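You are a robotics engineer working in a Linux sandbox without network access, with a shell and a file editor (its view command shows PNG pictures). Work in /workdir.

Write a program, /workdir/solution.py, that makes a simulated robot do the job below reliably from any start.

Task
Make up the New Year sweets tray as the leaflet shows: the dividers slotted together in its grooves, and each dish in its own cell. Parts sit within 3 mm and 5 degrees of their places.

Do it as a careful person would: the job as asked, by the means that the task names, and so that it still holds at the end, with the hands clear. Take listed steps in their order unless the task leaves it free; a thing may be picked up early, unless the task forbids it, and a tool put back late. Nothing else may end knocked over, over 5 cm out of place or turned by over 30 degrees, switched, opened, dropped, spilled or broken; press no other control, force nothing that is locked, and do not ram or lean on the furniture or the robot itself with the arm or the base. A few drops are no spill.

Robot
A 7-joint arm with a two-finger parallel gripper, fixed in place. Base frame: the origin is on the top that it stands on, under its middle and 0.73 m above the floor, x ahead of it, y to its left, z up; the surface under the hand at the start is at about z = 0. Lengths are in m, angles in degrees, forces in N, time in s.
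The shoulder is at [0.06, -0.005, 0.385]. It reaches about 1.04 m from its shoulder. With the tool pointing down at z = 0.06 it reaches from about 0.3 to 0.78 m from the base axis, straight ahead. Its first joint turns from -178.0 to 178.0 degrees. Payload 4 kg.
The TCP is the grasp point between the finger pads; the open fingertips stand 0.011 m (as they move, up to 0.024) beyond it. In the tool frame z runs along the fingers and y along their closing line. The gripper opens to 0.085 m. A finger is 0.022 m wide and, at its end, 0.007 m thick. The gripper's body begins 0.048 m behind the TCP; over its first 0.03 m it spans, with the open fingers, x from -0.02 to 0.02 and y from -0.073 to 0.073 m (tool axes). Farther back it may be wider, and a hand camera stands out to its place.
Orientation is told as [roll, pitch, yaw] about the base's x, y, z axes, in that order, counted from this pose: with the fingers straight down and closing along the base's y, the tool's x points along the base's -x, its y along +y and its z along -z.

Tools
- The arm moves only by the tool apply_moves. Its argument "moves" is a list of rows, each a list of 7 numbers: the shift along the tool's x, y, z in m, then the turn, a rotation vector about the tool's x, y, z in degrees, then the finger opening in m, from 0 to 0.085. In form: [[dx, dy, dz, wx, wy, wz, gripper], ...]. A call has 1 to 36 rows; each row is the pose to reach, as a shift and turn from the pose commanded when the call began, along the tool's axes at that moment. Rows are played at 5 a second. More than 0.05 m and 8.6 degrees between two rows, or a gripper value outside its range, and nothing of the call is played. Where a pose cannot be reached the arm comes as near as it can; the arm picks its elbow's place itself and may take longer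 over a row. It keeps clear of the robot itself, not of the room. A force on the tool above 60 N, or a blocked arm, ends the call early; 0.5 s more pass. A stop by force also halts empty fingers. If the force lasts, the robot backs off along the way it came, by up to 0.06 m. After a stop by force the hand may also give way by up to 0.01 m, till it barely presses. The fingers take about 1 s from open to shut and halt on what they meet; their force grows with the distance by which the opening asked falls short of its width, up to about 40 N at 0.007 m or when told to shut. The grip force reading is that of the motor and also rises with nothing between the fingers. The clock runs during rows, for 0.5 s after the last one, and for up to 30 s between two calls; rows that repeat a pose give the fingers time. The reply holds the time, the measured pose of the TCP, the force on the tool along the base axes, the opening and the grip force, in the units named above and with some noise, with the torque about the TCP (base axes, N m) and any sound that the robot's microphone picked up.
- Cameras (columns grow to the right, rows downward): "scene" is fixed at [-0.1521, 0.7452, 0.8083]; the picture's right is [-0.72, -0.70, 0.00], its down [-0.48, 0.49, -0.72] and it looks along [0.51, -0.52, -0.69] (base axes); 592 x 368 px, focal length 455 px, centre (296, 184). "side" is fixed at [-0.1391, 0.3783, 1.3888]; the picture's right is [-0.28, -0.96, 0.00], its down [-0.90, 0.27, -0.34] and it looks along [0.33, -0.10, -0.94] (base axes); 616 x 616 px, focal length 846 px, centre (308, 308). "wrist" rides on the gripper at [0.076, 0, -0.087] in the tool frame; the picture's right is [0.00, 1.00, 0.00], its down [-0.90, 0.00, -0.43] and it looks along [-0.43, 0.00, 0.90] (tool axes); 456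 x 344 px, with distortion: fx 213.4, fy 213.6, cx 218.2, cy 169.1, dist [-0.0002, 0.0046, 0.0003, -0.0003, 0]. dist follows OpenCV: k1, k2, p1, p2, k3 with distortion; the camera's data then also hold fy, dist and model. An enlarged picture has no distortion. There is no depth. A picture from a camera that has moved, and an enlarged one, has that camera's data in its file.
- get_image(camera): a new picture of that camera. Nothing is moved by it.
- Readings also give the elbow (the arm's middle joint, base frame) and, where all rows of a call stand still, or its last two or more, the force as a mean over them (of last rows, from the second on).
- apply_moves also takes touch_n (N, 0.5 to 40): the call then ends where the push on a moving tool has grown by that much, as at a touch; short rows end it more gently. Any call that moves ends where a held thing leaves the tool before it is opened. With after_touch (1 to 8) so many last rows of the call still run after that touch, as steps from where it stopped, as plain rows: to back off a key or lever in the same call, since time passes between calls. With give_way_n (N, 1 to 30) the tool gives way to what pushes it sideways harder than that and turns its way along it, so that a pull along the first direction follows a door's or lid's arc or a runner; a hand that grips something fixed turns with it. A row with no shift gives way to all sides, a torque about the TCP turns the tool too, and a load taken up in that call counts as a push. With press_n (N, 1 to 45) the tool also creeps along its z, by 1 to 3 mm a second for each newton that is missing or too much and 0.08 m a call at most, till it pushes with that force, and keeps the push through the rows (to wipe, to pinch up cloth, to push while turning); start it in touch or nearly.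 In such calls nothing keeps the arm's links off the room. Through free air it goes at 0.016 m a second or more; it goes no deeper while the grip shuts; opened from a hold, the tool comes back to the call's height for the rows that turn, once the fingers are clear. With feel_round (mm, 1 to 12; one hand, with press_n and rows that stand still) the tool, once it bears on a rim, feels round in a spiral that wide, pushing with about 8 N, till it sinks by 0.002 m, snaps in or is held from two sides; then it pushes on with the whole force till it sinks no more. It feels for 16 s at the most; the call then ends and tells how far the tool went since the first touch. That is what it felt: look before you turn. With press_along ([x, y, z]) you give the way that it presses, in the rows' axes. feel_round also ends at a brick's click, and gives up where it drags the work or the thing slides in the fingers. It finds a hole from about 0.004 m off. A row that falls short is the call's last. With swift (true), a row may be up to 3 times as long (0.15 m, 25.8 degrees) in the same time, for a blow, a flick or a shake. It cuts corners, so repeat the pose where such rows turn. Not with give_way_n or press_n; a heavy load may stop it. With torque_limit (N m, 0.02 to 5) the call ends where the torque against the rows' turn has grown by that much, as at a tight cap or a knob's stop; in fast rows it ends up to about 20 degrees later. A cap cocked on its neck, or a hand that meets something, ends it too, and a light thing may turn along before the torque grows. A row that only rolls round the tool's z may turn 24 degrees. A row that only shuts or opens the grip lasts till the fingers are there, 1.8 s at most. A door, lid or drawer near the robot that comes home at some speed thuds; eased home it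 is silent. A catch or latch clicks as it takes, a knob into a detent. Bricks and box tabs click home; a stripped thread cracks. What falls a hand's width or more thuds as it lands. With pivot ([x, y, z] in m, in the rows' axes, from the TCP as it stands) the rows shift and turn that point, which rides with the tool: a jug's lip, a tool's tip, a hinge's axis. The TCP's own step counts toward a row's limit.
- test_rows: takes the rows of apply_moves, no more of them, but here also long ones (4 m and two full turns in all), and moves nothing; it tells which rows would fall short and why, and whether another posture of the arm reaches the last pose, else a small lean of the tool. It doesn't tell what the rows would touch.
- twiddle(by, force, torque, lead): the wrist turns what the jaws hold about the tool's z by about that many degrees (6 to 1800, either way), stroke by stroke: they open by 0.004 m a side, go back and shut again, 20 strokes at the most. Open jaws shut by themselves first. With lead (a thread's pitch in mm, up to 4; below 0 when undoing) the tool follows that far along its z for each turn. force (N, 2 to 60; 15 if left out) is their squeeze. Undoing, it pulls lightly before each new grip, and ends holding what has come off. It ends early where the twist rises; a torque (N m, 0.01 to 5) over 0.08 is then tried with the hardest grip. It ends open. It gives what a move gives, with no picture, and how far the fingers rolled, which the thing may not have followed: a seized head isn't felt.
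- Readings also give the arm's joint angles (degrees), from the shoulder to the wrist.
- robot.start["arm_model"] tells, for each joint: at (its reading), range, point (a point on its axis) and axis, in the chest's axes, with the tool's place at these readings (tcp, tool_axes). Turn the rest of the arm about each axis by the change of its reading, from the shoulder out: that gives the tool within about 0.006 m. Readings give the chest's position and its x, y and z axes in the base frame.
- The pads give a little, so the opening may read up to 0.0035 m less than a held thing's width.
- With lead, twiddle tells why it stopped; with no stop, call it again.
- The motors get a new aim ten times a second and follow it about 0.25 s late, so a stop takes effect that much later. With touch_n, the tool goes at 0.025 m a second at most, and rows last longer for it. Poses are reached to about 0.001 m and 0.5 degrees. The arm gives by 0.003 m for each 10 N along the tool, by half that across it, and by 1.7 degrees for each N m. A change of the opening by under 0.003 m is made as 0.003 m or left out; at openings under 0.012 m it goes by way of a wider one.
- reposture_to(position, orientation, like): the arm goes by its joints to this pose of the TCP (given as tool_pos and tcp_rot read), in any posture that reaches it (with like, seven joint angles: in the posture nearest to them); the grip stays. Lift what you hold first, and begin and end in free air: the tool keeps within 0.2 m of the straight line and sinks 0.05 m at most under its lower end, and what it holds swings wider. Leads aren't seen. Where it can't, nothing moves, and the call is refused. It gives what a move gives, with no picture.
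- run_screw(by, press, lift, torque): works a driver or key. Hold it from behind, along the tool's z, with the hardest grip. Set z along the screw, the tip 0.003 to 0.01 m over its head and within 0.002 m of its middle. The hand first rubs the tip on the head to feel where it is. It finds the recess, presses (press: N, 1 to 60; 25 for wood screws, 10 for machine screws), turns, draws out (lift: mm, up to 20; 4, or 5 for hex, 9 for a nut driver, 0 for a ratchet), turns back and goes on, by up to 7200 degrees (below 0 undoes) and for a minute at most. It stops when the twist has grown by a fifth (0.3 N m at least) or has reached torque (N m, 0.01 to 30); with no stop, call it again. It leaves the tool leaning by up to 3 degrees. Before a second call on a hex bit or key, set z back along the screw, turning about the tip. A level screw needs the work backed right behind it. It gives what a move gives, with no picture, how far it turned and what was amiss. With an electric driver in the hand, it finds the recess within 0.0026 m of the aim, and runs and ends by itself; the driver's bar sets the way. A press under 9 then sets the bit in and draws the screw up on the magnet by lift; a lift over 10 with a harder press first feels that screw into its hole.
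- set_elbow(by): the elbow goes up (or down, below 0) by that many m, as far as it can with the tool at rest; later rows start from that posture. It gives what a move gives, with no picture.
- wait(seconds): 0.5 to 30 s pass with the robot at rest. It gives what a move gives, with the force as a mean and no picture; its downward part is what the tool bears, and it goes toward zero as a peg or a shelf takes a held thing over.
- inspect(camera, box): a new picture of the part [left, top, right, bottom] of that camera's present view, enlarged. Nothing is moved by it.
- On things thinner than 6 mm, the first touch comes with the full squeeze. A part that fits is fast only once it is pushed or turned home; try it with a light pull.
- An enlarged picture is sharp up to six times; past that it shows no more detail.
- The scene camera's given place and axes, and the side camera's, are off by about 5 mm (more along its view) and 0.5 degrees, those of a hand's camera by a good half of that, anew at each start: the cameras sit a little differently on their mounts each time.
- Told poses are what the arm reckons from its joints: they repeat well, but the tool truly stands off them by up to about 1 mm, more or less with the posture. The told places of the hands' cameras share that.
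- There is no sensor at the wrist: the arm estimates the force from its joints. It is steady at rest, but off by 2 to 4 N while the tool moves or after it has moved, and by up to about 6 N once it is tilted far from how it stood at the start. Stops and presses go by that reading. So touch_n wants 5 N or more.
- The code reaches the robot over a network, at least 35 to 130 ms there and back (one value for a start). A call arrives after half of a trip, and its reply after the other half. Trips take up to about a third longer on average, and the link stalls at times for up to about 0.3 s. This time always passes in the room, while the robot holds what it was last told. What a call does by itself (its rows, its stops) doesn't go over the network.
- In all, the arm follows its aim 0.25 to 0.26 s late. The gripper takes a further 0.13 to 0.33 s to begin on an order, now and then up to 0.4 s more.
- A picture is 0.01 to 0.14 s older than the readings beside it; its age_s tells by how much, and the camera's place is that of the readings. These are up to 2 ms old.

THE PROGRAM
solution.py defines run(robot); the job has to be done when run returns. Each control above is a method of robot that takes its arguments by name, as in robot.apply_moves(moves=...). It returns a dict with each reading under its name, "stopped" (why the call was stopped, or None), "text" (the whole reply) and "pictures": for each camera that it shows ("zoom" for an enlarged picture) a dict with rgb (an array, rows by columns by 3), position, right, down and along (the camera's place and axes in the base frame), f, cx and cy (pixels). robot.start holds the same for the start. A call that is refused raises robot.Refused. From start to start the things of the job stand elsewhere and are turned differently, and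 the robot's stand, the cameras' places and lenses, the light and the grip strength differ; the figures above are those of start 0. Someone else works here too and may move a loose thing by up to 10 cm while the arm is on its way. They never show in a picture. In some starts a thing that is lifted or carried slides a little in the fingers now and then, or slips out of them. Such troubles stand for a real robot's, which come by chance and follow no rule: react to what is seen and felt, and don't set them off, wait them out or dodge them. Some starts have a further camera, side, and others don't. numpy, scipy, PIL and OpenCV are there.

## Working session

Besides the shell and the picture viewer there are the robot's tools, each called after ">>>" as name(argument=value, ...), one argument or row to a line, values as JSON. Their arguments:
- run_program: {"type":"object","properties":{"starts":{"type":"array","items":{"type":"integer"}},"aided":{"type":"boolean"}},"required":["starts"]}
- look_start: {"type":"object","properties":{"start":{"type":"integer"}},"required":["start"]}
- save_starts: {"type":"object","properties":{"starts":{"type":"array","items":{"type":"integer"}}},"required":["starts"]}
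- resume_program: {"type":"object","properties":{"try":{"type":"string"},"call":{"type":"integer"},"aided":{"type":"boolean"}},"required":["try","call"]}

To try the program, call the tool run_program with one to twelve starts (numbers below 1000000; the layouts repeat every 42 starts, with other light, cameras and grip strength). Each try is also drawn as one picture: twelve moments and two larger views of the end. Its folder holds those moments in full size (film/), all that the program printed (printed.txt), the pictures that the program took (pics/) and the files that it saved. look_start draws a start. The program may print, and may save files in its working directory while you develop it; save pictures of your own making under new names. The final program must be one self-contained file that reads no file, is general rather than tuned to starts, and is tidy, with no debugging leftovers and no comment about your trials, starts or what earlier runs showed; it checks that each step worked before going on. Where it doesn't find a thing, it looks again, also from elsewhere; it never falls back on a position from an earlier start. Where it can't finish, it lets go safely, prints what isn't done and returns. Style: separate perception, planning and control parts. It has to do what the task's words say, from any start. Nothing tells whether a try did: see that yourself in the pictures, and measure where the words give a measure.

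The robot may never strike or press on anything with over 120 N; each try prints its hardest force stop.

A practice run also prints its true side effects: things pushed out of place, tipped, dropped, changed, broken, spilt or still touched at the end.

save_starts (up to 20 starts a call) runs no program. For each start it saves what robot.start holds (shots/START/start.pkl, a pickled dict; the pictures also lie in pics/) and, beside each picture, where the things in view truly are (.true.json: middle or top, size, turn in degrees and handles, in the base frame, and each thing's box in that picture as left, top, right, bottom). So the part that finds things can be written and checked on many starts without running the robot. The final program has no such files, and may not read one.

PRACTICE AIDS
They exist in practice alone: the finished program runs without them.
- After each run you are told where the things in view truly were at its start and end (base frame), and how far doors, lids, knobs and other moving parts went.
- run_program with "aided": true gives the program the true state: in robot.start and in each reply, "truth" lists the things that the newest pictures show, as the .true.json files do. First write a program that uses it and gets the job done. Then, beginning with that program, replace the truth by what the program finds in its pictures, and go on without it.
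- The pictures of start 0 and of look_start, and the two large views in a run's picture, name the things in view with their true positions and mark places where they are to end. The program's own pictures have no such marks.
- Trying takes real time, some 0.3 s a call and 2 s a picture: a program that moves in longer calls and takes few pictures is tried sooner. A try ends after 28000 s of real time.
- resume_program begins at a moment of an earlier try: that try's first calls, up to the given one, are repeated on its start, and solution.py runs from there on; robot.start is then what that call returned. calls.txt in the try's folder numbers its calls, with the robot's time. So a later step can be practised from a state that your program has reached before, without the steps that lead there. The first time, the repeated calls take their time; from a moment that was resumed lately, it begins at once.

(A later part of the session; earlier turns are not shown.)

```bash
cd /workdir && cat src/p3_planning.py
```

```text
# ----------------------------------------------------------------------------
# Planning
# ----------------------------------------------------------------------------

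DISH_OPENING, CELL_OPENING = 0.070, 0.060
APPROACH = 0.035  # the last stretch to a grasp runs along the fingers
ROBOT_BASE = Body.standing((0.0, 0.07, 0.05), 0, (0.28, 0.38, 0.12))


@dataclass
class Scene:
    """Where everything is believed to be. Dividers go by their number, dishes by their colour."""
    tray: Body = None
    board: Body = None
    leaflet: Body = None
    berths: dict = field(default_factory=dict)  # how each divider stood in its rack
    things: dict = field(default_factory=dict)
    placed: set = field(default_factory=set)  # the parts that were last seen in their places
    arrangement: list = None  # the dishes' colours, in the order of CELLS

    @property
    def racks(self):
        return [block for berth in self.berths.values() for block in rack_under(berth)]

    def slot(self, number, near_yaw=0.0):
        """The place of a divider in the tray; number 0 is the long one."""
        offset, yaw = ((0, 90), (0.5, 0), (-0.5, 0))[number]
        centre = level(self.tray.to_base((0, offset * CELL_PITCH, 0)), TRAY_RIM - DIVIDER_HEIGHT / 2)
        return Body.standing(centre, wrapped(self.tray.yaw + yaw, near_yaw, 180),
                             (DIVIDER_LENGTHS[number], DIVIDER_THICKNESS, DIVIDER_HEIGHT))

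    def cell(self, colour):
        """The place of a dish in the tray."""
        centre = self.tray.to_base(CELLS[self.arrangement.index(colour)])
        return dish_at(level(centre, TRAY_FLOOR + DISH_HEIGHT / 2)).moved(0, self.tray.axes)

    def offset(self, name):
        """How far a dish's axis is off its place at the worst; for a divider, its ends, across and in height."""
        thing = self.things[name]
        place, axis = (self.cell(name), UP) if name in SWEETS else (self.slot(name, thing.yaw), np.array([1, 0, 0]))
        ends = np.outer((-0.5, 0.5), place.size * axis)
        return float(np.linalg.norm((place.to_own(thing.to_base(ends)) - ends) * (1 - 0.7 * axis), axis=1).max())

    def move_tray(self, tray):
        """Takes note of where the tray now stands, with all that is in it."""
        for name in self.placed:
            self.things[name] = self.things[name].carried(self.tray, tray)
        self.tray = tray

    def support(self, places):
        """The height of the ground at these places on the plan."""
        points = np.insert(places, 2, BOARD_TOP / 2, axis=-1)
        in_tray = self.tray.box_distance(points + UP * BOARD_TOP) < 0
        return np.select([in_tray, self.board.box_distance(points) < 0], [TRAY_FLOOR, BOARD_TOP], 0.0)

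    def workspace(self):
        """Where on the plan a loose thing may be."""
        points = Plan.points(BOARD_TOP / 2)
        behind = np.abs(self.leaflet.to_own(points)[..., 1]) < LEAFLET_SIZE[1] / 2 + 0.02
        behind &= self.leaflet.to_own(points)[..., 2] < 0
        return (self.board.box_distance(points) < 0.14) & (ROBOT_BASE.box_distance(points) > 0) & ~behind

    def bare_board(self):
        """Where on the plan the board is clear of the tray and the known racks."""
        points = Plan.points(BOARD_TOP + RACK_HEIGHT)
        room = np.min([body.box_distance(points) for body in (self.tray, *self.berths.values())], axis=0)
        return (self.board.box_distance(Plan.points(BOARD_TOP / 2)) < 0) & (room > 0.015)

    def fixtures(self):
        """Boxes for all that stays put."""
        def part(body, offset, size, top):
            return Body.standing(level(body.to_base((*offset, 0)), top / 2), body.yaw, (*size, top))

        edge = (TRAY_SIZE - TRAY_WALL) / 2
        boxes = [ROBOT_BASE, self.leaflet, self.board, *self.racks, part(self.tray, (0, 0), TRAY_SIZE, TRAY_FLOOR),
                 part(self.board, (BOARD_SIZE[0] / 2 - 0.004, 0), (0.01, BOARD_SIZE[1]), BOARD_LIP)]
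        for side in (-1, 1):
            boxes.append(part(self.tray, (side * edge[0], 0), (TRAY_WALL, TRAY_SIZE[1]), TRAY_RIM))
            boxes.append(part(self.tray, (0, side * edge[1]), (TRAY_SIZE[0], TRAY_WALL), TRAY_RIM))
        return boxes

    def distances(self, points, without=None):
        """How far each point is from the table and from all but one thing; exact up to 0.1 m."""
        middle = points.reshape(-1, 3).mean(axis=0)
        spread = np.linalg.norm(points - middle, axis=-1).max()
        measures = [box.box_distance for box in self.fixtures()]
        measures += [thing.cylinder_distance if name in SWEETS else thing.box_distance
                     for name, thing in self.things.items() if name != without]
        return np.min([points[..., 2]] + [measure(points) for measure in measures
                                          if measure(middle) < spread + 0.1], axis=0)

    def clearances(self, poses, opening, without=None):
        """The least gap between the hand and anything else, for each pose."""
        points, radii = hand_spheres(opening)
        return (self.distances(np.array([pose.to_base(points) for pose in poses]), without) - radii).min(axis=1)


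@lru_cache
def hand_spheres(opening):
    """Points along the edges of the gripper, and spheres for its camera and the wrist."""
    shares = np.array(list(itertools.product((0, 0.1, 0.25, 0.4, 0.6, 0.8, 1), (0, 1), (0, 0.5, 1))))
    points = [ndimage.map_coordinates(part[..., k], shares.T, order=1)
              for part in hand_parts(opening) for k in range(3)]
    points = np.array(points).reshape(-1, 3, len(shares)).transpose(0, 2, 1).reshape(-1, 3)
    spheres = [(*(CAMERA_PLACE - (0, 0, 0.008)), 0.034)] + [(0, 0, z, 0.05) for z in np.arange(-0.11, -0.35, -0.04)]
    spheres = np.vstack([np.insert(points, 3, 0, axis=1), spheres])
    return spheres[:, :3], spheres[:, 3]


def upper_arm(pose):
    """The way from the shoulder to the elbow, with the elbow as high as it goes."""
    distance, direction = np.linalg.norm(pose.reach), unit(pose.reach)
    along = min((UPPER_ARM ** 2 - FOREARM ** 2 + distance ** 2) / (2 * distance), UPPER_ARM)
    return along * direction + np.sqrt(UPPER_ARM ** 2 - along ** 2) * unit(UP - direction[2] * direction)


def within_reach(pose):
    """Whether the arm takes this pose with its elbow up, its wrist not bent back, and some room left in its joints."""
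    if not NEAREST_WRIST <= np.linalg.norm(pose.reach) <= FARTHEST_WRIST or abs(pose.twist) > 160:
        return False
    forearm = unit(pose.reach - upper_arm(pose))
    inward = np.cross(unit(np.cross(UP, pose.reach)), forearm)
    return angle_between(forearm, pose.axes[:, 2]) < 110 and pose.axes[:, 2] @ inward > -0.17


def leaned_into_reach(pose, pivot=None):
    """The pose, leaned about a point toward or away from the robot as far as the arm's reach asks for."""
    pivot = pose.place if pivot is None else pivot
    for _ in range(30):
        distance = np.linalg.norm(pose.reach)
        way = int(distance > FARTHEST_WRIST - 0.001) - int(distance < NEAREST_WRIST + 0.001)
        if not way:
            break
        leaned = Pose(pose.place, pose.yaw, pose.lean + 2 * way * unit(np.cross(pivot - SHOULDER, UP)))
        pose = leaned.at(pivot - leaned.axes @ pose.to_own(pivot))
    return pose


def viewpoint(target, distance, twist=0.0):
    """A pose that points at the target from above, with the TCP at this distance."""
    return leaned_into_reach(Pose(target + UP * distance, bearing(target - SHOULDER) + MID_TWIST + twist), target)


def opposite_viewpoints(scene, target, distance):
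    """Two poses that put the camera on opposite sides of the target, slantwise to the tray's grid."""
    twist = wrapped(scene.tray.yaw + 45 - bearing(target - SHOULDER) - MID_TWIST, 90, 90)
    return [viewpoint(target, distance, twist), viewpoint(target, distance, twist - 180)]


def route(scene, start, end, cargo=()):
    """Poses that lead from start to end over everything; cargo holds a held thing's corners in the tool frame."""
    points, radii = hand_spheres(DISH_OPENING)
    points, radii = np.vstack([points, *cargo]), np.append(radii, np.zeros(len(cargo)))
    top = max([TRAY_RIM] + [thing.centre[2] + DISH_RADIUS for thing in scene.things.values()])
    count = int(max(gap(start.place, end.place) / 0.08, start.swing_to(end) / 30)) + 1
    poses = []
    for share in np.linspace(0, 1, count + 1):
        pose = start.toward(end, share)
        pose = pose.at_height(max(pose.place[2], top + 0.012 - np.min(points @ pose.axes[2] - radii)))
        while scene.leaflet and np.min(scene.leaflet.box_distance(pose.to_base(points)) - radii) < 0.016:
            pose = pose.shifted(0.01 * scene.leaflet.up)
        poses.append(leaned_into_reach(pose))
    return poses + [end]


def divider_grasp(scene, number):
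    """The grasp on a standing divider by its faces, and the finger opening for it; None where there is no room.

    A short one is taken off its middle, so that the fingers miss the long one at the crossing.
    """
    divider, options = scene.things[number], []
    target = scene.slot(number)
    for half_turns, opening in itertools.product((0, 1), (0.03, 0.018)):
        pose = Pose.from_axes(divider.centre, turn(UP * (divider.yaw + 180 * half_turns)) @ TOOL_DOWN)
        pose = pose.shifted((0.017 if number else 0.0) * pose.axes[:, 0] + UP * (DIVIDER_HEIGHT / 2 + 0.006))
        room = scene.clearances([pose], opening, without=number)[0]
        if within_reach(pose) and room > 0:
            cost = abs(pose.twist) / 200 + abs(wrapped(pose.yaw - target.yaw, period=180)) / 400
            options.append((cost - min(room, 0.006) * 200 - opening, pose, opening))
    return min(options, key=lambda option: option[0])[1:] if options else None


def finger_places(divider, slants):
    """Ways to put the fingers on a divider, best first: how far along it, at what slant, and which way round."""
    stations = sorted(np.linspace(-1, 1, 13) * (divider.size[0] / 2 - 0.007), key=abs)
    return [(station, turn(UP * 180 * half_turns) @ turn((0, slant, 0)) @ TOOL_DOWN)
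            for slant, station, half_turns in itertools.product(slants, stations, (0, 1))]


def face_grasps(divider):
    """Grasps on the faces of a divider in any pose, best first, as (pose, opening, the divider once it is held).

    One that lies is scooped up: the lower finger carries its top edge along till it is square to the fingers.
    """
    roll, side = abs(divider.roll), np.sign(divider.roll)
    for lean in [roll] * (roll < 55) + [lean for lean in (50, 55, 45, 35, 25) if 0 < roll - lean <= 45]:
        held, sweep = divider.rolled(side * (lean - roll), DIVIDER_HEIGHT / 2), 0.0
        if lean < roll:
            sweep = (divider.centre[2] - held.centre[2] + 0.002) * 2 / np.sin(np.radians(lean))
            held = held.moved(sweep * side * held.axes[:, 1])
        for (station, axes), spare in itertools.product(finger_places(divider, (0, 15, -15)), (0.014, 0.007)):
            opening = round(2 * sweep + DIVIDER_THICKNESS + spare, 3)
            tips = held.to_base((station, 0, DIVIDER_HEIGHT / 2 - 0.016))
            pose = Pose.from_axes(tips, held.axes @ axes).backed(fingertip(opening))
            yield pose, opening, held.moved((fingertip(DIVIDER_THICKNESS) - fingertip(opening)) * pose.axes[:, 2])


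def edge_grasps(divider):
    """Grasps on the long edges of a lying divider, with the fingertips halfway down them, as face_grasps gives."""
    for askew in (0, 9, -9):
        flat = divider.rolled(askew - 90 * np.sign(divider.roll))
        for (station, axes), spare in itertools.product(finger_places(divider, (0, 10, -10)), (0.012, 0.007)):
            opening = DIVIDER_HEIGHT + spare
            pose = Pose.from_axes(divider.to_base((station, 0, 0)), flat.axes @ axes).backed(fingertip(opening))
            if pose.tilt < 45:
                yield pose, opening, divider.rolled(askew)


def first_sound(scene, number, grasps):
    """The first of these grasps on a divider that is in reach with room to spare; else the first with any room."""
    tight = None
    for pose, opening, held in grasps:
        way_in = [pose.backed(distance) for distance in (0, 0.012, APPROACH)]
        if opening <= FULL_OPENING and abs(pose.twist) < 135 and all(map(within_reach, way_in)):
            room = scene.clearances(way_in, opening, without=number).min()
            if room > 0.002:
                return pose, opening, held
            tight = tight or (room > 0 and (pose, opening, held))
    return tight or None


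def ledge_for(scene, number, held, holding):
    """The pose that lays a divider, held by its edges, across the tray, where a finger gets under it."""
    sides = (0,) if number == 0 else (CELL_PITCH / 2, -CELL_PITCH / 2)
    for across, outward, half_turns in itertools.product((0, -0.06, 0.06), sides, (0, 1)):
        centre = level(scene.tray.to_base((outward, across, 0)), TRAY_RIM + DIVIDER_THICKNESS / 2)
        lying = Body.standing(centre, scene.tray.yaw + 180 * half_turns, held.size).rolled(90 * np.sign(held.roll))
        pose = tool_for(held, holding, lying, twist=0.0)
        if (within_reach(pose) and scene.clearances([pose.backed(0.004)], DIVIDER_HEIGHT + 0.01)[0] > 0
                and first_sound(scene, number, itertools.islice(face_grasps(lying), 20))):
            return pose
    return None


def drag_for(scene, number):
    """Where the shut fingertips press on a divider that can't be taken, and the shift that drags it into the open."""
    divider = scene.things[number]
    edges = divider.to_base(np.array(list(itertools.product(np.linspace(-1, 1, 25), (-1, 1), (-1, 1))))
                            * divider.size / 2)
    snug = min(scene.distances(edges, without=number).min(), 0) - 0.002
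    for distance, angle in itertools.product((0.018, 0.035, 0.055, 0.08), (90, -90, 0, 180)):
        shift = distance * heading(divider.yaw + angle)
        path = edges + np.linspace(0, 1, 8)[:, None, None] * shift
        grasps = itertools.chain(edge_grasps(divider.moved(shift)), face_grasps(divider.moved(shift)))
        if scene.distances(path, without=number).min() < snug or not first_sound(scene, number, grasps):
            continue
        for share, yaw in itertools.product((0, -0.2, 0.2, -0.4, 0.4), range(0, 360, 90)):
            for height in sorted((0, -0.008, 0.008), key=lambda height: -height * divider.up @ (shift + UP * 0.1)):
                spot = divider.to_base((share * divider.size[0], 0, height))
                top = spot[2] + abs(divider.up[2]) * (DIVIDER_HEIGHT / 2 - abs(height)) + DIVIDER_THICKNESS / 2
                pose = Pose.from_axes(level(spot, top + fingertip(0)), turn(UP * (divider.yaw + yaw)) @ TOOL_DOWN)
                ends = [pose, pose.shifted(shift)]
                if all(map(within_reach, ends)) and scene.clearances(ends, 0.0, without=number).min() > 0.002:
                    return pose, shift
    return None


def tool_for(held, holding, goal, twist=None):
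    """The pose that brings a held thing to its goal, when the tool now stands at holding."""
    axes = goal.axes @ held.axes.T @ holding.axes
    return Pose.from_axes(goal.centre - axes @ holding.to_own(held.centre), axes,
                          holding.twist if twist is None else twist)


def misfit(divider, slot):
    """How far the worse end of a divider lies off its slot, seen from above."""
    feet = np.array([[-1, 0, -1], [1, 0, -1]]) * divider.size / 2
    return float(np.abs(slot.to_own(divider.to_base(feet)) - feet)[:, :2].max())


def dish_opening(scene, dish):
    """How wide the fingers stand round a dish: there is little room in a cell."""
    return CELL_OPENING if scene.tray.box_distance(dish.centre) < 0 else DISH_OPENING


def dish_grasps(scene, colour, dish, slant, most_tilt):
    """The cheapest sound grasps across a dish with the fingers at this slant to its axis, as (cost, pose).

    They reach less far down the dish where there is no room beside it.
    """
    share = np.clip((abs(slant) - 15) / 75, 0, 1)
    pinch = dish.to_base(UP * (DISH_HEIGHT / 2 - 0.008) * (1 - share))
    frame = turn(UP * bearing(dish.up)) @ turn((0, dish.tilt, 0)) if dish.tilt > 1 else dish.axes
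    poses = []
    for roll in range(0, 360, 15):
        axes = turn(dish.up * roll) @ frame @ turn((0, slant, 0)) @ TOOL_DOWN
        if angle_between(axes[:, 2], -UP) <= most_tilt and abs(axes[2, 1]) < 0.4:
            pose = Pose.from_axes(pinch, axes).backed(fingertip(2 * DISH_RADIUS) - 0.008 - 0.002 * share)
            if all(within_reach(p) for p in (pose, pose.backed(APPROACH), pose.shifted(UP * 0.05))):
                poses.append(pose)
    if not poses:
        return []
    for shortfall in (0.0, 0.005, 0.0125 if abs(slant) == 90 else 0.007):
        tried = [pose.backed(shortfall) for pose in poses]
        rooms = scene.clearances(tried, dish_opening(scene, dish), without=colour)
        grasps = [(pose.tilt / 10 + (pose.twist / 150) ** 4 + 2 * abs(pose.axes[2, 1]) + 200 * shortfall
                   + 2 * max(1 - room / 0.008, 0), pose) for pose, room in zip(tried, rooms) if room > 0]
        if grasps:
            return sorted(grasps, key=lambda grasp: grasp[0])[:2]
    return []


def free_places(scene, colour):
    """A few places on the board, apart from each other, with the most room and the easiest reach."""
    points = Plan.points(BOARD_TOP + RACK_HEIGHT)[::3, ::3].reshape(-1, 3)
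    points = points[np.all(np.abs(scene.board.to_own(points)[:, :2]) < BOARD_SIZE / 2 - 0.045, axis=1)]
    others = [scene.tray, *scene.racks, *(thing for name, thing in scene.things.items() if name != colour)]
    room = np.min([other.box_distance(points) for other in others], axis=0)
    radius = np.linalg.norm((points - SHOULDER)[:, :2], axis=1)
    way = np.linalg.norm(points - scene.things[colour].centre, axis=1)
    order = np.argsort(0.2 * np.abs(radius - 0.43) + 0.05 * way - np.minimum(room, 0.09))
    places = []
    for point in points[order][room[order] > 0.045]:
        if len(places) < 3 and all(gap(point, place) > 0.08 for place in places):
            places.append(point)
    return places


def dish_moves(scene, colour):
    """Ways to take a dish toward its cell, best first, as (grasp, release, goal).

    It goes straight into its cell if it can; else it is stood on the board; else it is laid where it can be stood up.
    """
    dish = scene.things[colour]
    small, large = (0, -5, 5, -10, 10), [sign * angle for angle in (*range(15, 170, 10), 90) for sign in (-1, 1)]
    grasps = {slant: dish_grasps(scene, colour, dish, slant, 65) for slant in (*small, *large)}
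    places = free_places(scene, colour)
    stages = [([scene.cell(colour)], small, 12),
              ([dish_at(level(place, BOARD_TOP + DISH_HEIGHT / 2)) for place in places], grasps, 65),
              ([dish_at(level(place, BOARD_TOP + DISH_RADIUS), heading(bearing(place - SHOULDER) + side))
                for place in places for side in (-70, 70) if dish.tilt > 45], grasps, 65)]
    for goals, slants, most_tilt in stages:
        moves = [(cost + other_cost + 0.2 * rank + grasp.swing_to(release) / 720, grasp, release, goal)
                 for slant in slants if grasps[slant]
                 for rank, goal in enumerate(goals)
                 for other_cost, release in dish_grasps(scene, colour, goal, slant, most_tilt)
                 for cost, grasp in grasps[slant]]
        for move in sorted(moves, key=lambda move: move[0])[:4]:
            yield move[1:]
```

```bash
cd /workdir && cat src/p4_control.py
```

```text
# ----------------------------------------------------------------------------
# Control
# ----------------------------------------------------------------------------

class Setback(Exception):
    """A step didn't work out."""


def require(condition, trouble):
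    if not condition:
        raise Setback(trouble)


def call(robot, control, **arguments):
    """Uses one of the robot's controls; a refusal is a setback."""
    try:
        return getattr(robot, control)(**arguments)
    except robot.Refused as refusal:
        raise Setback(f"the robot refused a step ({refusal})") from refusal


class Arm:
    """Moves the tool through poses of the base frame."""

    MAX_ROWS = 32
    CALL_SWING = 150.0
    ROW_SWING = 7.5

    def __init__(self, robot):
        self.robot = robot
        self.reading = robot.start
        self.opening = min(self.width, FULL_OPENING)
        self.aim = self.pose  # the pose last commanded, as well as it is known

    @property
    def pose(self):
        """The measured pose, with the yaw counted as far round as the wrist's joints stand."""
        place = np.array(self.reading["tool_pos"])
        axes = Rotation.from_euler("xyz", self.reading["tcp_rot"], degrees=True).as_matrix() @ TOOL_DOWN
        joints = self.reading["joint angles"]
        return Pose.from_axes(place, axes, twist=joints[4] + joints[6])

    @property
    def width(self):
        return self.reading["grip_width"]

    def _steps(self, poses, step, swing):
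        steps, last = [], self.aim
        for pose in poses:
            count = max(np.linalg.norm(pose.place - last.place) / step, last.swing_to(pose) / swing, 1)
            count = int(np.ceil(count - 1e-6))
            steps += [last.toward(pose, k / count) for k in range(1, count + 1)]
            last = pose
        return steps

    def _rows(self, steps):
        start, rows, last = self.aim, [], np.zeros(3)
        for pose in steps:
            swing = Rotation.from_matrix(start.axes.T @ pose.axes).as_rotvec(degrees=True)
            last = min(swing, swing - 360 * unit(swing), key=lambda other: np.linalg.norm(other - last))
            rows.append([float(value) for value in (*start.to_own(pose.place), *last, self.opening)])
        return rows

    def move(self, *poses, step=0.04, opening=None, rest=1, **options):
        """Goes through the poses in straight lines, with options of apply_moves. Tells whether it got there."""
        if opening is not None:
            self.opening = float(np.clip(opening, 0.0, FULL_OPENING))
        steps = self._steps(poses, step, self.ROW_SWING)
        while steps:
            batch = list(itertools.takewhile(lambda pose: self.aim.swing_to(pose) <= self.CALL_SWING,
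                                             steps[:self.MAX_ROWS]))
            steps = steps[len(batch):]
            rows = self._rows(batch)
            self.reading = call(self.robot, "apply_moves", moves=rows + rows[-1:] * (0 if steps else rest), **options)
            reached = self.pose
            if (self.reading["stopped"] or np.linalg.norm(reached.place - batch[-1].place) > 0.004
                    or reached.swing_to(batch[-1]) > 2.0):
                self.aim = reached
                return False
            self.aim = batch[-1].toward(reached, 0.3)
        return True

    def grip(self, opening):
        """Sets the fingers' opening where the tool stands, and gives the width that they reach."""
        self.move(self.aim, opening=opening, rest=2)
        return self.width

    def raise_elbow(self):
        """Brings the elbow back up where it has drifted aside."""
        sag = SHOULDER[2] + upper_arm(self.pose)[2] - self.reading["elbow"][2]
        if sag > 0.04:
            self.reading = call(self.robot, "set_elbow", by=float(sag))
            self.aim = self.pose

    def unwind(self):
        """Goes back to the start by the joints, where the wrist has bent back or wound itself up."""
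        joints, start = self.reading["joint angles"], self.robot.start
        if joints[5] < -20 or max(abs(joints[2]), abs(joints[4])) > 110:
            self.move(self.aim.at_height(start["tool_pos"][2]))
            self.reading = call(self.robot, "reposture_to", position=list(start["tool_pos"]),
                                orientation=list(start["tcp_rot"]), like=list(start["joint angles"]))
            self.aim = self.pose

    def can_follow(self, *poses):
        rows = self._rows(self._steps(poses, 0.5, 60.0))
        return "every row is in reach" in call(self.robot, "test_rows", moves=rows)["text"]


class Eyes:
    """Takes pictures with the wrist camera, whose place is reckoned from the tool's so that the two always agree."""

    def __init__(self, robot, arm):
        self.robot, self.arm = robot, arm
        self.calibration = Calibration()
        self.first_picture, self.first_pose = robot.start["pictures"]["wrist"], arm.pose

    def look(self, points=None):
        """The present view, enlarged on these points if any are given."""
        pose = self.arm.pose
        camera = camera_of(self.first_picture).carried(self.first_pose, pose)
        lens = View(self.first_picture, camera, self.calibration)
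        scale, middle = 1.0, lens.size / 2
        if points is not None:
            pixels = np.clip(lens.project(points), 0, lens.size)
            scale = np.clip(np.max(np.ptp(pixels, axis=0) / lens.size), 0.2, 1.0)
            middle = (pixels.min(axis=0) + pixels.max(axis=0)) / 2
        corner = np.clip(middle - scale * lens.size / 2, 0, (1 - scale) * lens.size)
        box = [int(value) for value in (*corner, *(corner + scale * lens.size))]
        picture = call(self.robot, "inspect", camera="wrist", box=box)["pictures"]["zoom"]
        return View(picture, camera, self.calibration, (pose, self.arm.width))

    def look_at(self, body, margin):
        return self.look(body.corners(margin))


class Hand:
    """Takes, carries and sets down parts, and keeps track of the one that it holds."""

    def __init__(self, arm, scene):
        self.arm, self.scene = arm, scene
        self.name = None  # of the held part
        self.load = self.grasp = self.width = None

    @property
    def held(self):
        """The part in the fingers, as it stands now."""
        body, pose = self.load
        return body.carried(pose, self.arm.pose)

    @held.setter
    def held(self, body):
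        self.load = (body, self.arm.pose)

    def move(self, *poses, **options):
        """Moves as the arm does, and makes sure that the held part is still there."""
        reached = self.arm.move(*poses, **options)
        if self.name is not None and self.arm.width < self.width - 0.003:
            self.scene.things[self.name], self.name = self.held, None
            raise Setback("it slipped out of the fingers")
        return reached

    def travel(self, pose, opening=None):
        """Goes to a pose over everything, allowing for a held part that hangs askew."""
        cargo = ()
        if self.name is None:
            self.arm.raise_elbow()
        else:
            cargo = self.arm.pose.to_own(self.held.corners(0.1 * self.held.size[0]))
        require(self.move(*route(self.scene, self.arm.aim, pose, cargo), opening=opening), "the way was blocked")

    def take(self, name, grasp, thickness):
        """Goes the last stretch to a grasp, and lifts the part."""
        require(self.move(grasp, step=0.005, touch_n=10), "the fingers met something on their way to it")
        self.lift(name, thickness)

    def lift(self, name, thickness):
        """Shuts the fingers on a part and lifts it."""
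        self.width = self.arm.grip(thickness - 0.01)
        require(abs(self.width - thickness) < 0.0035, "the fingers didn't get hold of it")
        self.name, self.held, self.grasp = name, self.scene.things.pop(name), self.arm.pose
        self.scene.placed.discard(name)
        require(self.move(leaned_into_reach(self.arm.aim.shifted(UP * 0.05)), step=0.015), "it didn't come up")

    def let_go(self, opening):
        """Opens the fingers and draws them back."""
        self.scene.things[self.name], self.name = self.held, None
        self.arm.grip(opening)
        self.arm.move(self.arm.aim.backed(APPROACH), step=0.01)

    def put_back(self):
        """Sets the held part down where it was taken from."""
        self.travel(self.grasp.shifted(UP * 0.05))
        self.move(self.grasp, step=0.004, touch_n=7)
        self.let_go(self.width + 0.008)
```

```bash
cd /workdir && cat src/p5_job.py
```

```text
# ----------------------------------------------------------------------------
# The job
# ----------------------------------------------------------------------------

class Scout:
    """Carries the camera about and keeps the scene up to date."""

    def __init__(self, hand, eyes, fixed_pictures):
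        self.hand, self.eyes, self.scene = hand, eyes, hand.scene
        self.fixed_views = [View(picture, camera_of(picture), Calibration()) for picture in fixed_pictures]
        self.surveys = 0

    def view_from(self, pose):
        """The view from this pose, or from wherever the arm gets on the way."""
        try:
            self.hand.travel(pose, opening=FULL_OPENING)
        except Setback:
            self.hand.arm.unwind()
        return self.eyes.look()

    def views_all_round(self, middle, distance):
        twists = (130, 45, -45, -130)[::1 if self.hand.arm.pose.twist > 0 else -1]
        return [self.view_from(viewpoint(middle, distance, twist)) for twist in twists]

    def tray_guesses(self):
        yield from (spot_tray(view) for view in self.fixed_views)
        for angle in (30, 60, 0, -30):
            yield spot_tray(self.view_from(viewpoint(0.45 * heading(angle), 0.3)))

    def find_tray(self):
        """Finds the tray and, by views of it from all sides and two heights, how the wrist camera sits and sees."""
        calibration = self.eyes.calibration
        for tray in filter(None, self.tray_guesses()):
            views = self.views_all_round(tray.centre, 0.19)
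            balance_colours(views, tray, calibration)
            if tray := calibrate(views, spot_tray(views[0]) or tray, calibration):
                self.scene.move_tray(tray)
                for across in (0.06, -0.06):
                    views += self.views_round(tray.to_base((0, across, 0)), 0.085)
                return self.scene.move_tray(calibrate(views, tray, calibration) or tray)
        raise Setback("the tray wasn't found")

    def study_leaflet(self):
        """Finds the leaflet behind the tray and reads which dish goes where."""
        scene = self.scene
        for across in (-0.1, -0.2, 0.0, -0.3, 0.1):
            place = level(scene.tray.to_base((0.085, across, 0)), 0.22)
            pose = Pose(place, scene.tray.yaw, -25 * scene.tray.axes[:, 1])
            leaflet = find_leaflet(self.view_from(Pose.from_axes(pose.place, pose.axes, 30)))
            if leaflet:
                close = self.eyes.look(leaflet.to_base(PANEL_PLACE + circle(0.09, 0)))
                scene.leaflet = find_leaflet(close) or leaflet
                scene.arrangement = read_leaflet(close, scene.leaflet)
                if scene.arrangement:
                    return
        raise Setback("the leaflet couldn't be read")

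    def survey(self):
        """Looks over the whole board, each time from another side, for the parts that aren't in their places."""
        scene, views = self.scene, []
        outward, swing = ((0.05, 0), (0.0, 70), (0.1, -70))[self.surveys % 3]
        self.surveys += 1
        for across in (0.42, 0.2, -0.05, -0.3):
            pose = viewpoint(level(scene.tray.to_base((outward, across, 0)), BOARD_TOP), 0.25)
            views.append(self.view_from(Pose(pose.place, scene.tray.yaw - 180 + swing, pose.lean)))
        scene.board = scene.board or find_board(views, scene.tray)
        require(scene.board, "the board wasn't found")
        for number in range(len(scene.berths), len(DIVIDER_LENGTHS)):
            divider = spot_divider(views, DIVIDER_LENGTHS[number], scene.bare_board())
            if not divider:
                break
            scene.berths[number] = scene.things[number] = divider
        free = scene.workspace()
        for colour in scene.placed & set(SWEETS):
            free &= ~Plan.near(scene.things[colour].centre, DISH_RADIUS)
        scene.things.update(spot_dishes(views, dict.fromkeys(set(SWEETS) - scene.placed, free), scene.support, tries=3))

    def views_round(self, middle, distance):
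        """Goes to two viewpoints on opposite sides of a point, and gives the whole view from each."""
        for pose in sorted(opposite_viewpoints(self.scene, middle, distance), key=self.hand.arm.pose.swing_to):
            yield self.view_from(pose)

    def locate(self, *names):
        """Measures parts afresh from two sides, and with them the tray. Gives the names of those that it saw."""
        scene = self.scene
        middle = np.mean([scene.things[name].centre for name in names], axis=0)
        wide, close = [], {name: [] for name in names}
        for view in self.views_round(middle, 0.08 + 0.6 * max(scene.things[name].size[0] for name in names)):
            wide.append(view)
            for name in names:
                close[name].append(self.eyes.look_at(scene.things[name], 0.012))
        if gap(middle, scene.tray.centre) < 0.12:
            self.follow_tray(wide)
        found = {}
        for name in names:
            thing = scene.things[name]
            if name in SWEETS:
                found.update(spot_dishes(close[name], {name: Plan.near(thing.centre, 0.03)}, scene.support))
            elif divider := fit_divider(close[name], thing):
                found[name] = divider
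        scene.things.update(found)
        return list(found)

    def search_divider(self, number):
        """Looks from all sides for a divider that has fallen, first where it was last seen."""
        scene = self.scene
        last = scene.things.pop(number, scene.berths[number])
        for point in (last.centre, *scene.tray.to_base([(0.05, across, 0) for across in (0, -0.22, 0.22)])):
            middle = level(point, TRAY_FLOOR)
            views = self.views_all_round(middle, 0.165)
            if gap(middle, scene.tray.centre) < 0.12:
                self.follow_tray(views)
            known = scene.fixtures() + [thing for name, thing in scene.things.items() if name not in SWEETS]
            if divider := spot_fallen_divider(views, DIVIDER_LENGTHS[number], middle, known):
                scene.things[number] = divider
                return

    def find(self, name):
        """Measures a part where it was last seen, or else searches for it. Tells whether it was found."""
        scene = self.scene

        def measured():
            return (name in scene.things and (name in SWEETS or abs(scene.things[name].roll) < 5)
                    and bool(self.locate(name)))

        if measured():
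            return True
        if name in scene.berths:
            self.search_divider(name)
            return measured() or name in scene.things
        scene.things.pop(name, None)
        self.survey()
        return measured()

    def follow_tray(self, views=None):
        """Measures the tray afresh, which stands loose on the board."""
        views = views or list(self.views_round(self.scene.tray.centre, 0.19))
        for spans in ((0.004, 0.002), (0.015, 0.008, 0.004, 0.002)):
            tray, share = fit_tray(views, self.scene.tray, spans)
            if share > 0.6:
                return self.scene.move_tray(tray)
        return self.find_tray()


def measure_held_divider(hand, eyes):
    """Finds the line on which the pads hold a divider, while the pale board is behind it. Tells whether it could."""
    held, view = hand.held, eyes.look(hand.arm.pose.to_base([(0.02, 0, 0.006), (0.09, 0, 0.006)]))
    seen, share = fit_body([view], held, divider_contours, (0, 0.002, 0, 0, 0, 1), (0.003, 0.001), held.axes)
    if share > 0.4:
        hand.held = seen
    return share > 0.4


class DividerFitter:
    """Takes a divider from its rack and slides it into its grooves."""

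    NUDGES = ((0, 0, 0), (0, 0.0007, 0), (0, -0.0007, 0), (0.0009, 0, 0), (-0.0009, 0, 0))  # after each miss

    def __init__(self, hand, eyes, scout):
        self.hand, self.eyes, self.scout = hand, eyes, scout
        self.arm, self.scene = hand.arm, hand.scene
        self.nudges = [itertools.cycle(self.NUDGES) for _ in DIVIDER_LENGTHS]
        self.taken = set()

    def can_take(self, number):
        return self.scene.things[number].tilt < 2 and divider_grasp(self.scene, number) is not None

    def move(self, number):
        self.pick(number)
        require(measure_held_divider(self.hand, self.eyes), "it can't be made out in the fingers")
        slot = self.sight_slot(number)
        if self.insert(slot.moved(slot.axes @ next(self.nudges[number]))):
            self.hand.let_go(0.016)
        else:
            self.hand.put_back()
            self.scout.follow_tray()

    def pick(self, number):
        scene, divider = self.scene, self.scene.things[number]
        grasp, opening = divider_grasp(scene, number)
        self.hand.travel(grasp.backed(APPROACH), opening=opening)
        seen, share = fit_body([self.eyes.look()], divider, divider_contours, (0, 0.003, 0, 0, 0, 2),
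                               (0.004, 0.002), divider.axes)
        require(share > 0.5, "it isn't where it was")
        scene.things[number] = seen
        if number not in self.taken:
            scene.berths[number] = seen
            self.taken.add(number)
        self.hand.take(number, grasp.shifted(seen.centre - divider.centre), DIVIDER_THICKNESS)

    def sight_slot(self, number):
        """Carries the divider over its slot, and finds that slot's line in the same view as the divider's."""
        hand, scene = self.hand, self.scene
        slot = scene.slot(number, hand.held.yaw)
        hand.travel(tool_for(hand.held, self.arm.pose, slot).at_height(0.16))
        tray, share = fit_body([self.eyes.look()], scene.tray, tray_contours, (0, 0.002, 0, 0, 0, 0.5),
                               (0.003, 0.002), slot.axes)
        if share < 0.5:
            hand.put_back()
            self.scout.follow_tray()
            raise Setback("the tray isn't where it was")
        return slot.carried(scene.tray, tray)

    def insert(self, slot):
        """Lines the divider up just over the rim and lowers it. Tells whether it went well into the grooves."""
        hand, arm = self.hand, self.arm
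        for _ in range(4):
            hand.move(tool_for(hand.held, arm.pose, slot).shifted(UP * 0.046), step=0.015)
            hand.move(tool_for(hand.held, arm.pose, slot).shifted(UP * 0.033), step=0.005, touch_n=7)
            if misfit(hand.held, slot) < 0.0005:
                break
        height = tool_for(hand.held, arm.pose, slot).place[2]
        hand.move(arm.aim.at_height(height - 0.002), step=0.003, touch_n=7)
        if 0.001 < arm.pose.place[2] - height < 0.012:
            hand.move(arm.aim.at_height(height - 0.003), step=0.002, touch_n=12)
        return arm.pose.place[2] - height < 0.012


class DividerRescuer:
    """Gets a fallen divider a step back toward its rack.

    It is stood in the rack if its faces can be grasped. Else it is taken by its edges and laid across the tray,
    where they can. Where there is no room for that either, it is first dragged into the open.
    """

    def __init__(self, hand, eyes):
        self.hand, self.eyes = hand, eyes
        self.arm, self.scene = hand.arm, hand.scene

    def move(self, number):
        divider = self.scene.things[number]
        if grasp := first_sound(self.scene, number, face_grasps(divider)):
            self.stand_in_rack(number, *grasp)
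        elif grasp := first_sound(self.scene, number, edge_grasps(divider)):
            self.lay_across_tray(number, *grasp)
        else:
            self.drag(number)

    def stand_in_rack(self, number, grasp, opening, held):
        hand, berth = self.hand, self.scene.berths[number]
        hand.travel(grasp.backed(APPROACH), opening=opening)
        self.scene.things[number] = held
        hand.take(number, grasp, DIVIDER_THICKNESS)
        berth = min(berth, berth.moved(0, turn(UP * 180)),
                    key=lambda goal: abs(tool_for(hand.held, self.arm.pose, goal, twist=0.0).twist))
        hand.travel(tool_for(hand.held, self.arm.pose, berth, twist=0.0).shifted(UP * 0.05))
        measure_held_divider(hand, self.eyes)
        release = tool_for(hand.held, self.arm.pose, berth)
        hand.move(release.shifted(UP * 0.025), step=0.01)
        hand.move(release.shifted(UP * -0.008), step=0.003, touch_n=7)
        hand.let_go(0.016)

    def lay_across_tray(self, number, grasp, opening, held):
        hand, arm = self.hand, self.arm
        hand.travel(grasp.backed(APPROACH), opening=opening)
        hand.move(grasp.backed(0.008), step=0.005, touch_n=10)
        if not hand.move(grasp.backed(-0.008), step=0.002, touch_n=6):
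            hand.move(arm.aim.backed(0.002))
        self.scene.things[number] = held
        hand.lift(number, DIVIDER_HEIGHT)
        release = ledge_for(self.scene, number, hand.held, arm.pose)
        require(release, "there is no place to lay it")
        hand.travel(release.shifted(UP * 0.03))
        hand.move(release.shifted(UP * -0.003), step=0.003, touch_n=6)
        hand.let_go(DIVIDER_HEIGHT + 0.01)

    def drag(self, number):
        hand, arm = self.hand, self.arm
        plan = drag_for(self.scene, number)
        require(plan, "there is no room to take it")
        pose, shift = plan
        hand.travel(pose.backed(0.02), opening=0.0)
        hand.move(pose.backed(-0.02), step=0.003, touch_n=6)
        hand.move(arm.aim.shifted(shift), step=0.004, press_n=8)
        hand.move(arm.aim.backed(APPROACH), step=0.01)
        self.scene.things[number] = self.scene.things[number].moved(shift)


class DishSetter:
    """Takes a dish toward its cell."""

    def __init__(self, hand, eyes, scout):
        self.hand, self.eyes, self.scout = hand, eyes, scout
        self.arm, self.scene = hand.arm, hand.scene

    def move(self, colour):
        grasp, release, goal = self.choose_move(colour)
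        self.pick(colour, grasp)
        self.hand.travel(release.shifted(UP * 0.055))
        self.measure_held(colour)
        self.set_down(release, goal)

    def choose_move(self, colour):
        for grasp, release, goal in dish_moves(self.scene, colour):
            if self.arm.can_follow(*route(self.scene, self.arm.aim, grasp.backed(APPROACH)), grasp,
                                   *route(self.scene, grasp, release)):
                return grasp, release, goal
        raise Setback("there is no way to take it")

    def pick(self, colour, grasp):
        dish = self.scene.things[colour]
        self.hand.travel(grasp.backed(APPROACH), opening=dish_opening(self.scene, dish))
        seen, share = fit_body([self.eyes.look_at(dish, 0.008)], dish, partial(dish_contours, colour),
                               (0.005, 0.005, 0, 0, 0, 0), (0.004, 0.002, 0.001))
        require(share > 0.4, "it isn't where it was")
        self.scene.things[colour] = seen
        self.hand.take(colour, grasp.shifted(seen.centre - dish.centre), 2 * DISH_RADIUS)

    def measure_held(self, colour):
        """Finds how the dish sits in the fingers."""
        held, pose = self.hand.held, self.arm.pose
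        held = held.moved(-pose.to_own(held.centre)[1] * pose.axes[:, 1])
        seen, share = fit_body([self.eyes.look_at(held, 0.012)], held, partial(dish_contours, colour),
                               (0.005, 0.001, 0.005, 0, 8, 0), (0.008, 0.004, 0.002, 0.001), pose.axes)
        self.hand.held = seen if share > 0.6 else held

    def set_down(self, release, goal):
        hand = self.hand
        planned = hand.held.carried(self.arm.pose, release)
        upright = Body(goal.centre, turn(turn_between(planned.up, goal.up)) @ planned.axes, goal.size)
        release = leaned_into_reach(tool_for(planned, release, upright), goal.centre)
        hand.move(release.shifted(UP * 0.04), step=0.01)
        hand.move(release.shifted(UP * -0.0015), step=0.003, touch_n=7)
        require(self.arm.pose.place[2] < release.place[2] + 0.008, "it caught on something")
        hand.let_go(dish_opening(self.scene, goal))


class Job:
    """Places the parts one by one, each checked before the next: the long divider, the short ones, the dishes."""

    MOVES, RETRIES, ROUNDS = 8, 6, 3

    def __init__(self, robot):
        self.scene = Scene()
        self.arm = Arm(robot)
        self.hand, eyes = Hand(self.arm, self.scene), Eyes(robot, self.arm)
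        pictures = robot.start["pictures"]
        self.scout = Scout(self.hand, eyes, [pictures[name] for name in ("scene", "side") if name in pictures])
        self.fitter, self.setter = (worker(self.hand, eyes, self.scout) for worker in (DividerFitter, DishSetter))
        self.rescuer = DividerRescuer(self.hand, eyes)

    def unplaced(self):
        parts = [*range(len(DIVIDER_LENGTHS)), *(self.scene.arrangement or SWEETS)]
        return [name for name in parts if name not in self.scene.placed]

    def work(self):
        for step in (self.scout.find_tray, self.scout.study_leaflet, self.scout.survey):
            self.persist(step)
        for _ in range(self.ROUNDS):
            for name in self.unplaced():
                self.place(name)
            self.persist(self.check_all)
            if not self.unplaced():
                return
        raise Setback("the last check wasn't passed")

    def place(self, name):
        """Works on a part until it is seen in its place."""
        for _ in range(self.MOVES):
            self.persist(partial(self.advance, name))
            if name in self.scene.placed:
                return
        raise Setback(f"{describe(name)} wouldn't go into its place")

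    def advance(self, name):
        """Measures a part and, unless it is in its place, moves it toward that place."""
        require(self.scout.find(name), f"{describe(name)} wasn't found")
        if self.scene.offset(name) < TOLERANCE:
            self.scene.placed.add(name)
        elif name in SWEETS:
            self.setter.move(name)
        else:
            (self.fitter if self.fitter.can_take(name) else self.rescuer).move(name)

    def check_all(self):
        """Measures all parts once more, since setting one down may have shifted another."""
        scene = self.scene
        scene.placed = {name for name in self.scout.locate(*scene.placed) if scene.offset(name) < TOLERANCE}

    def persist(self, step):
        """Does a step, and tries it anew after each setback."""
        for _ in range(self.RETRIES - 1):
            try:
                return step()
            except Setback:
                self.recover()
        return step()

    def recover(self):
        """Gets the hand empty and clear, and the arm into its usual posture."""
        if self.hand.name is not None:
            with suppress(Setback):
                self.hand.put_back()
        if self.hand.name is not None:
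            self.hand.let_go(self.hand.width + 0.008)
        self.arm.move(self.arm.aim.backed(APPROACH), step=0.01)
        self.arm.unwind()


def describe(name):
    if name in SWEETS:
        return f"the {name} dish"
    return ("the long divider", "the left short divider", "the right short divider")[name]


def run(robot):
    job = Job(robot)
    try:
        job.work()
    except Setback as trouble:
        with suppress(Setback):
            job.recover()
        print(f"Stopped: {trouble}. Not done: {', '.join(map(describe, job.unplaced())) or 'the last check'}.")
    else:
        print("The dividers and the dishes are in their places.")
```

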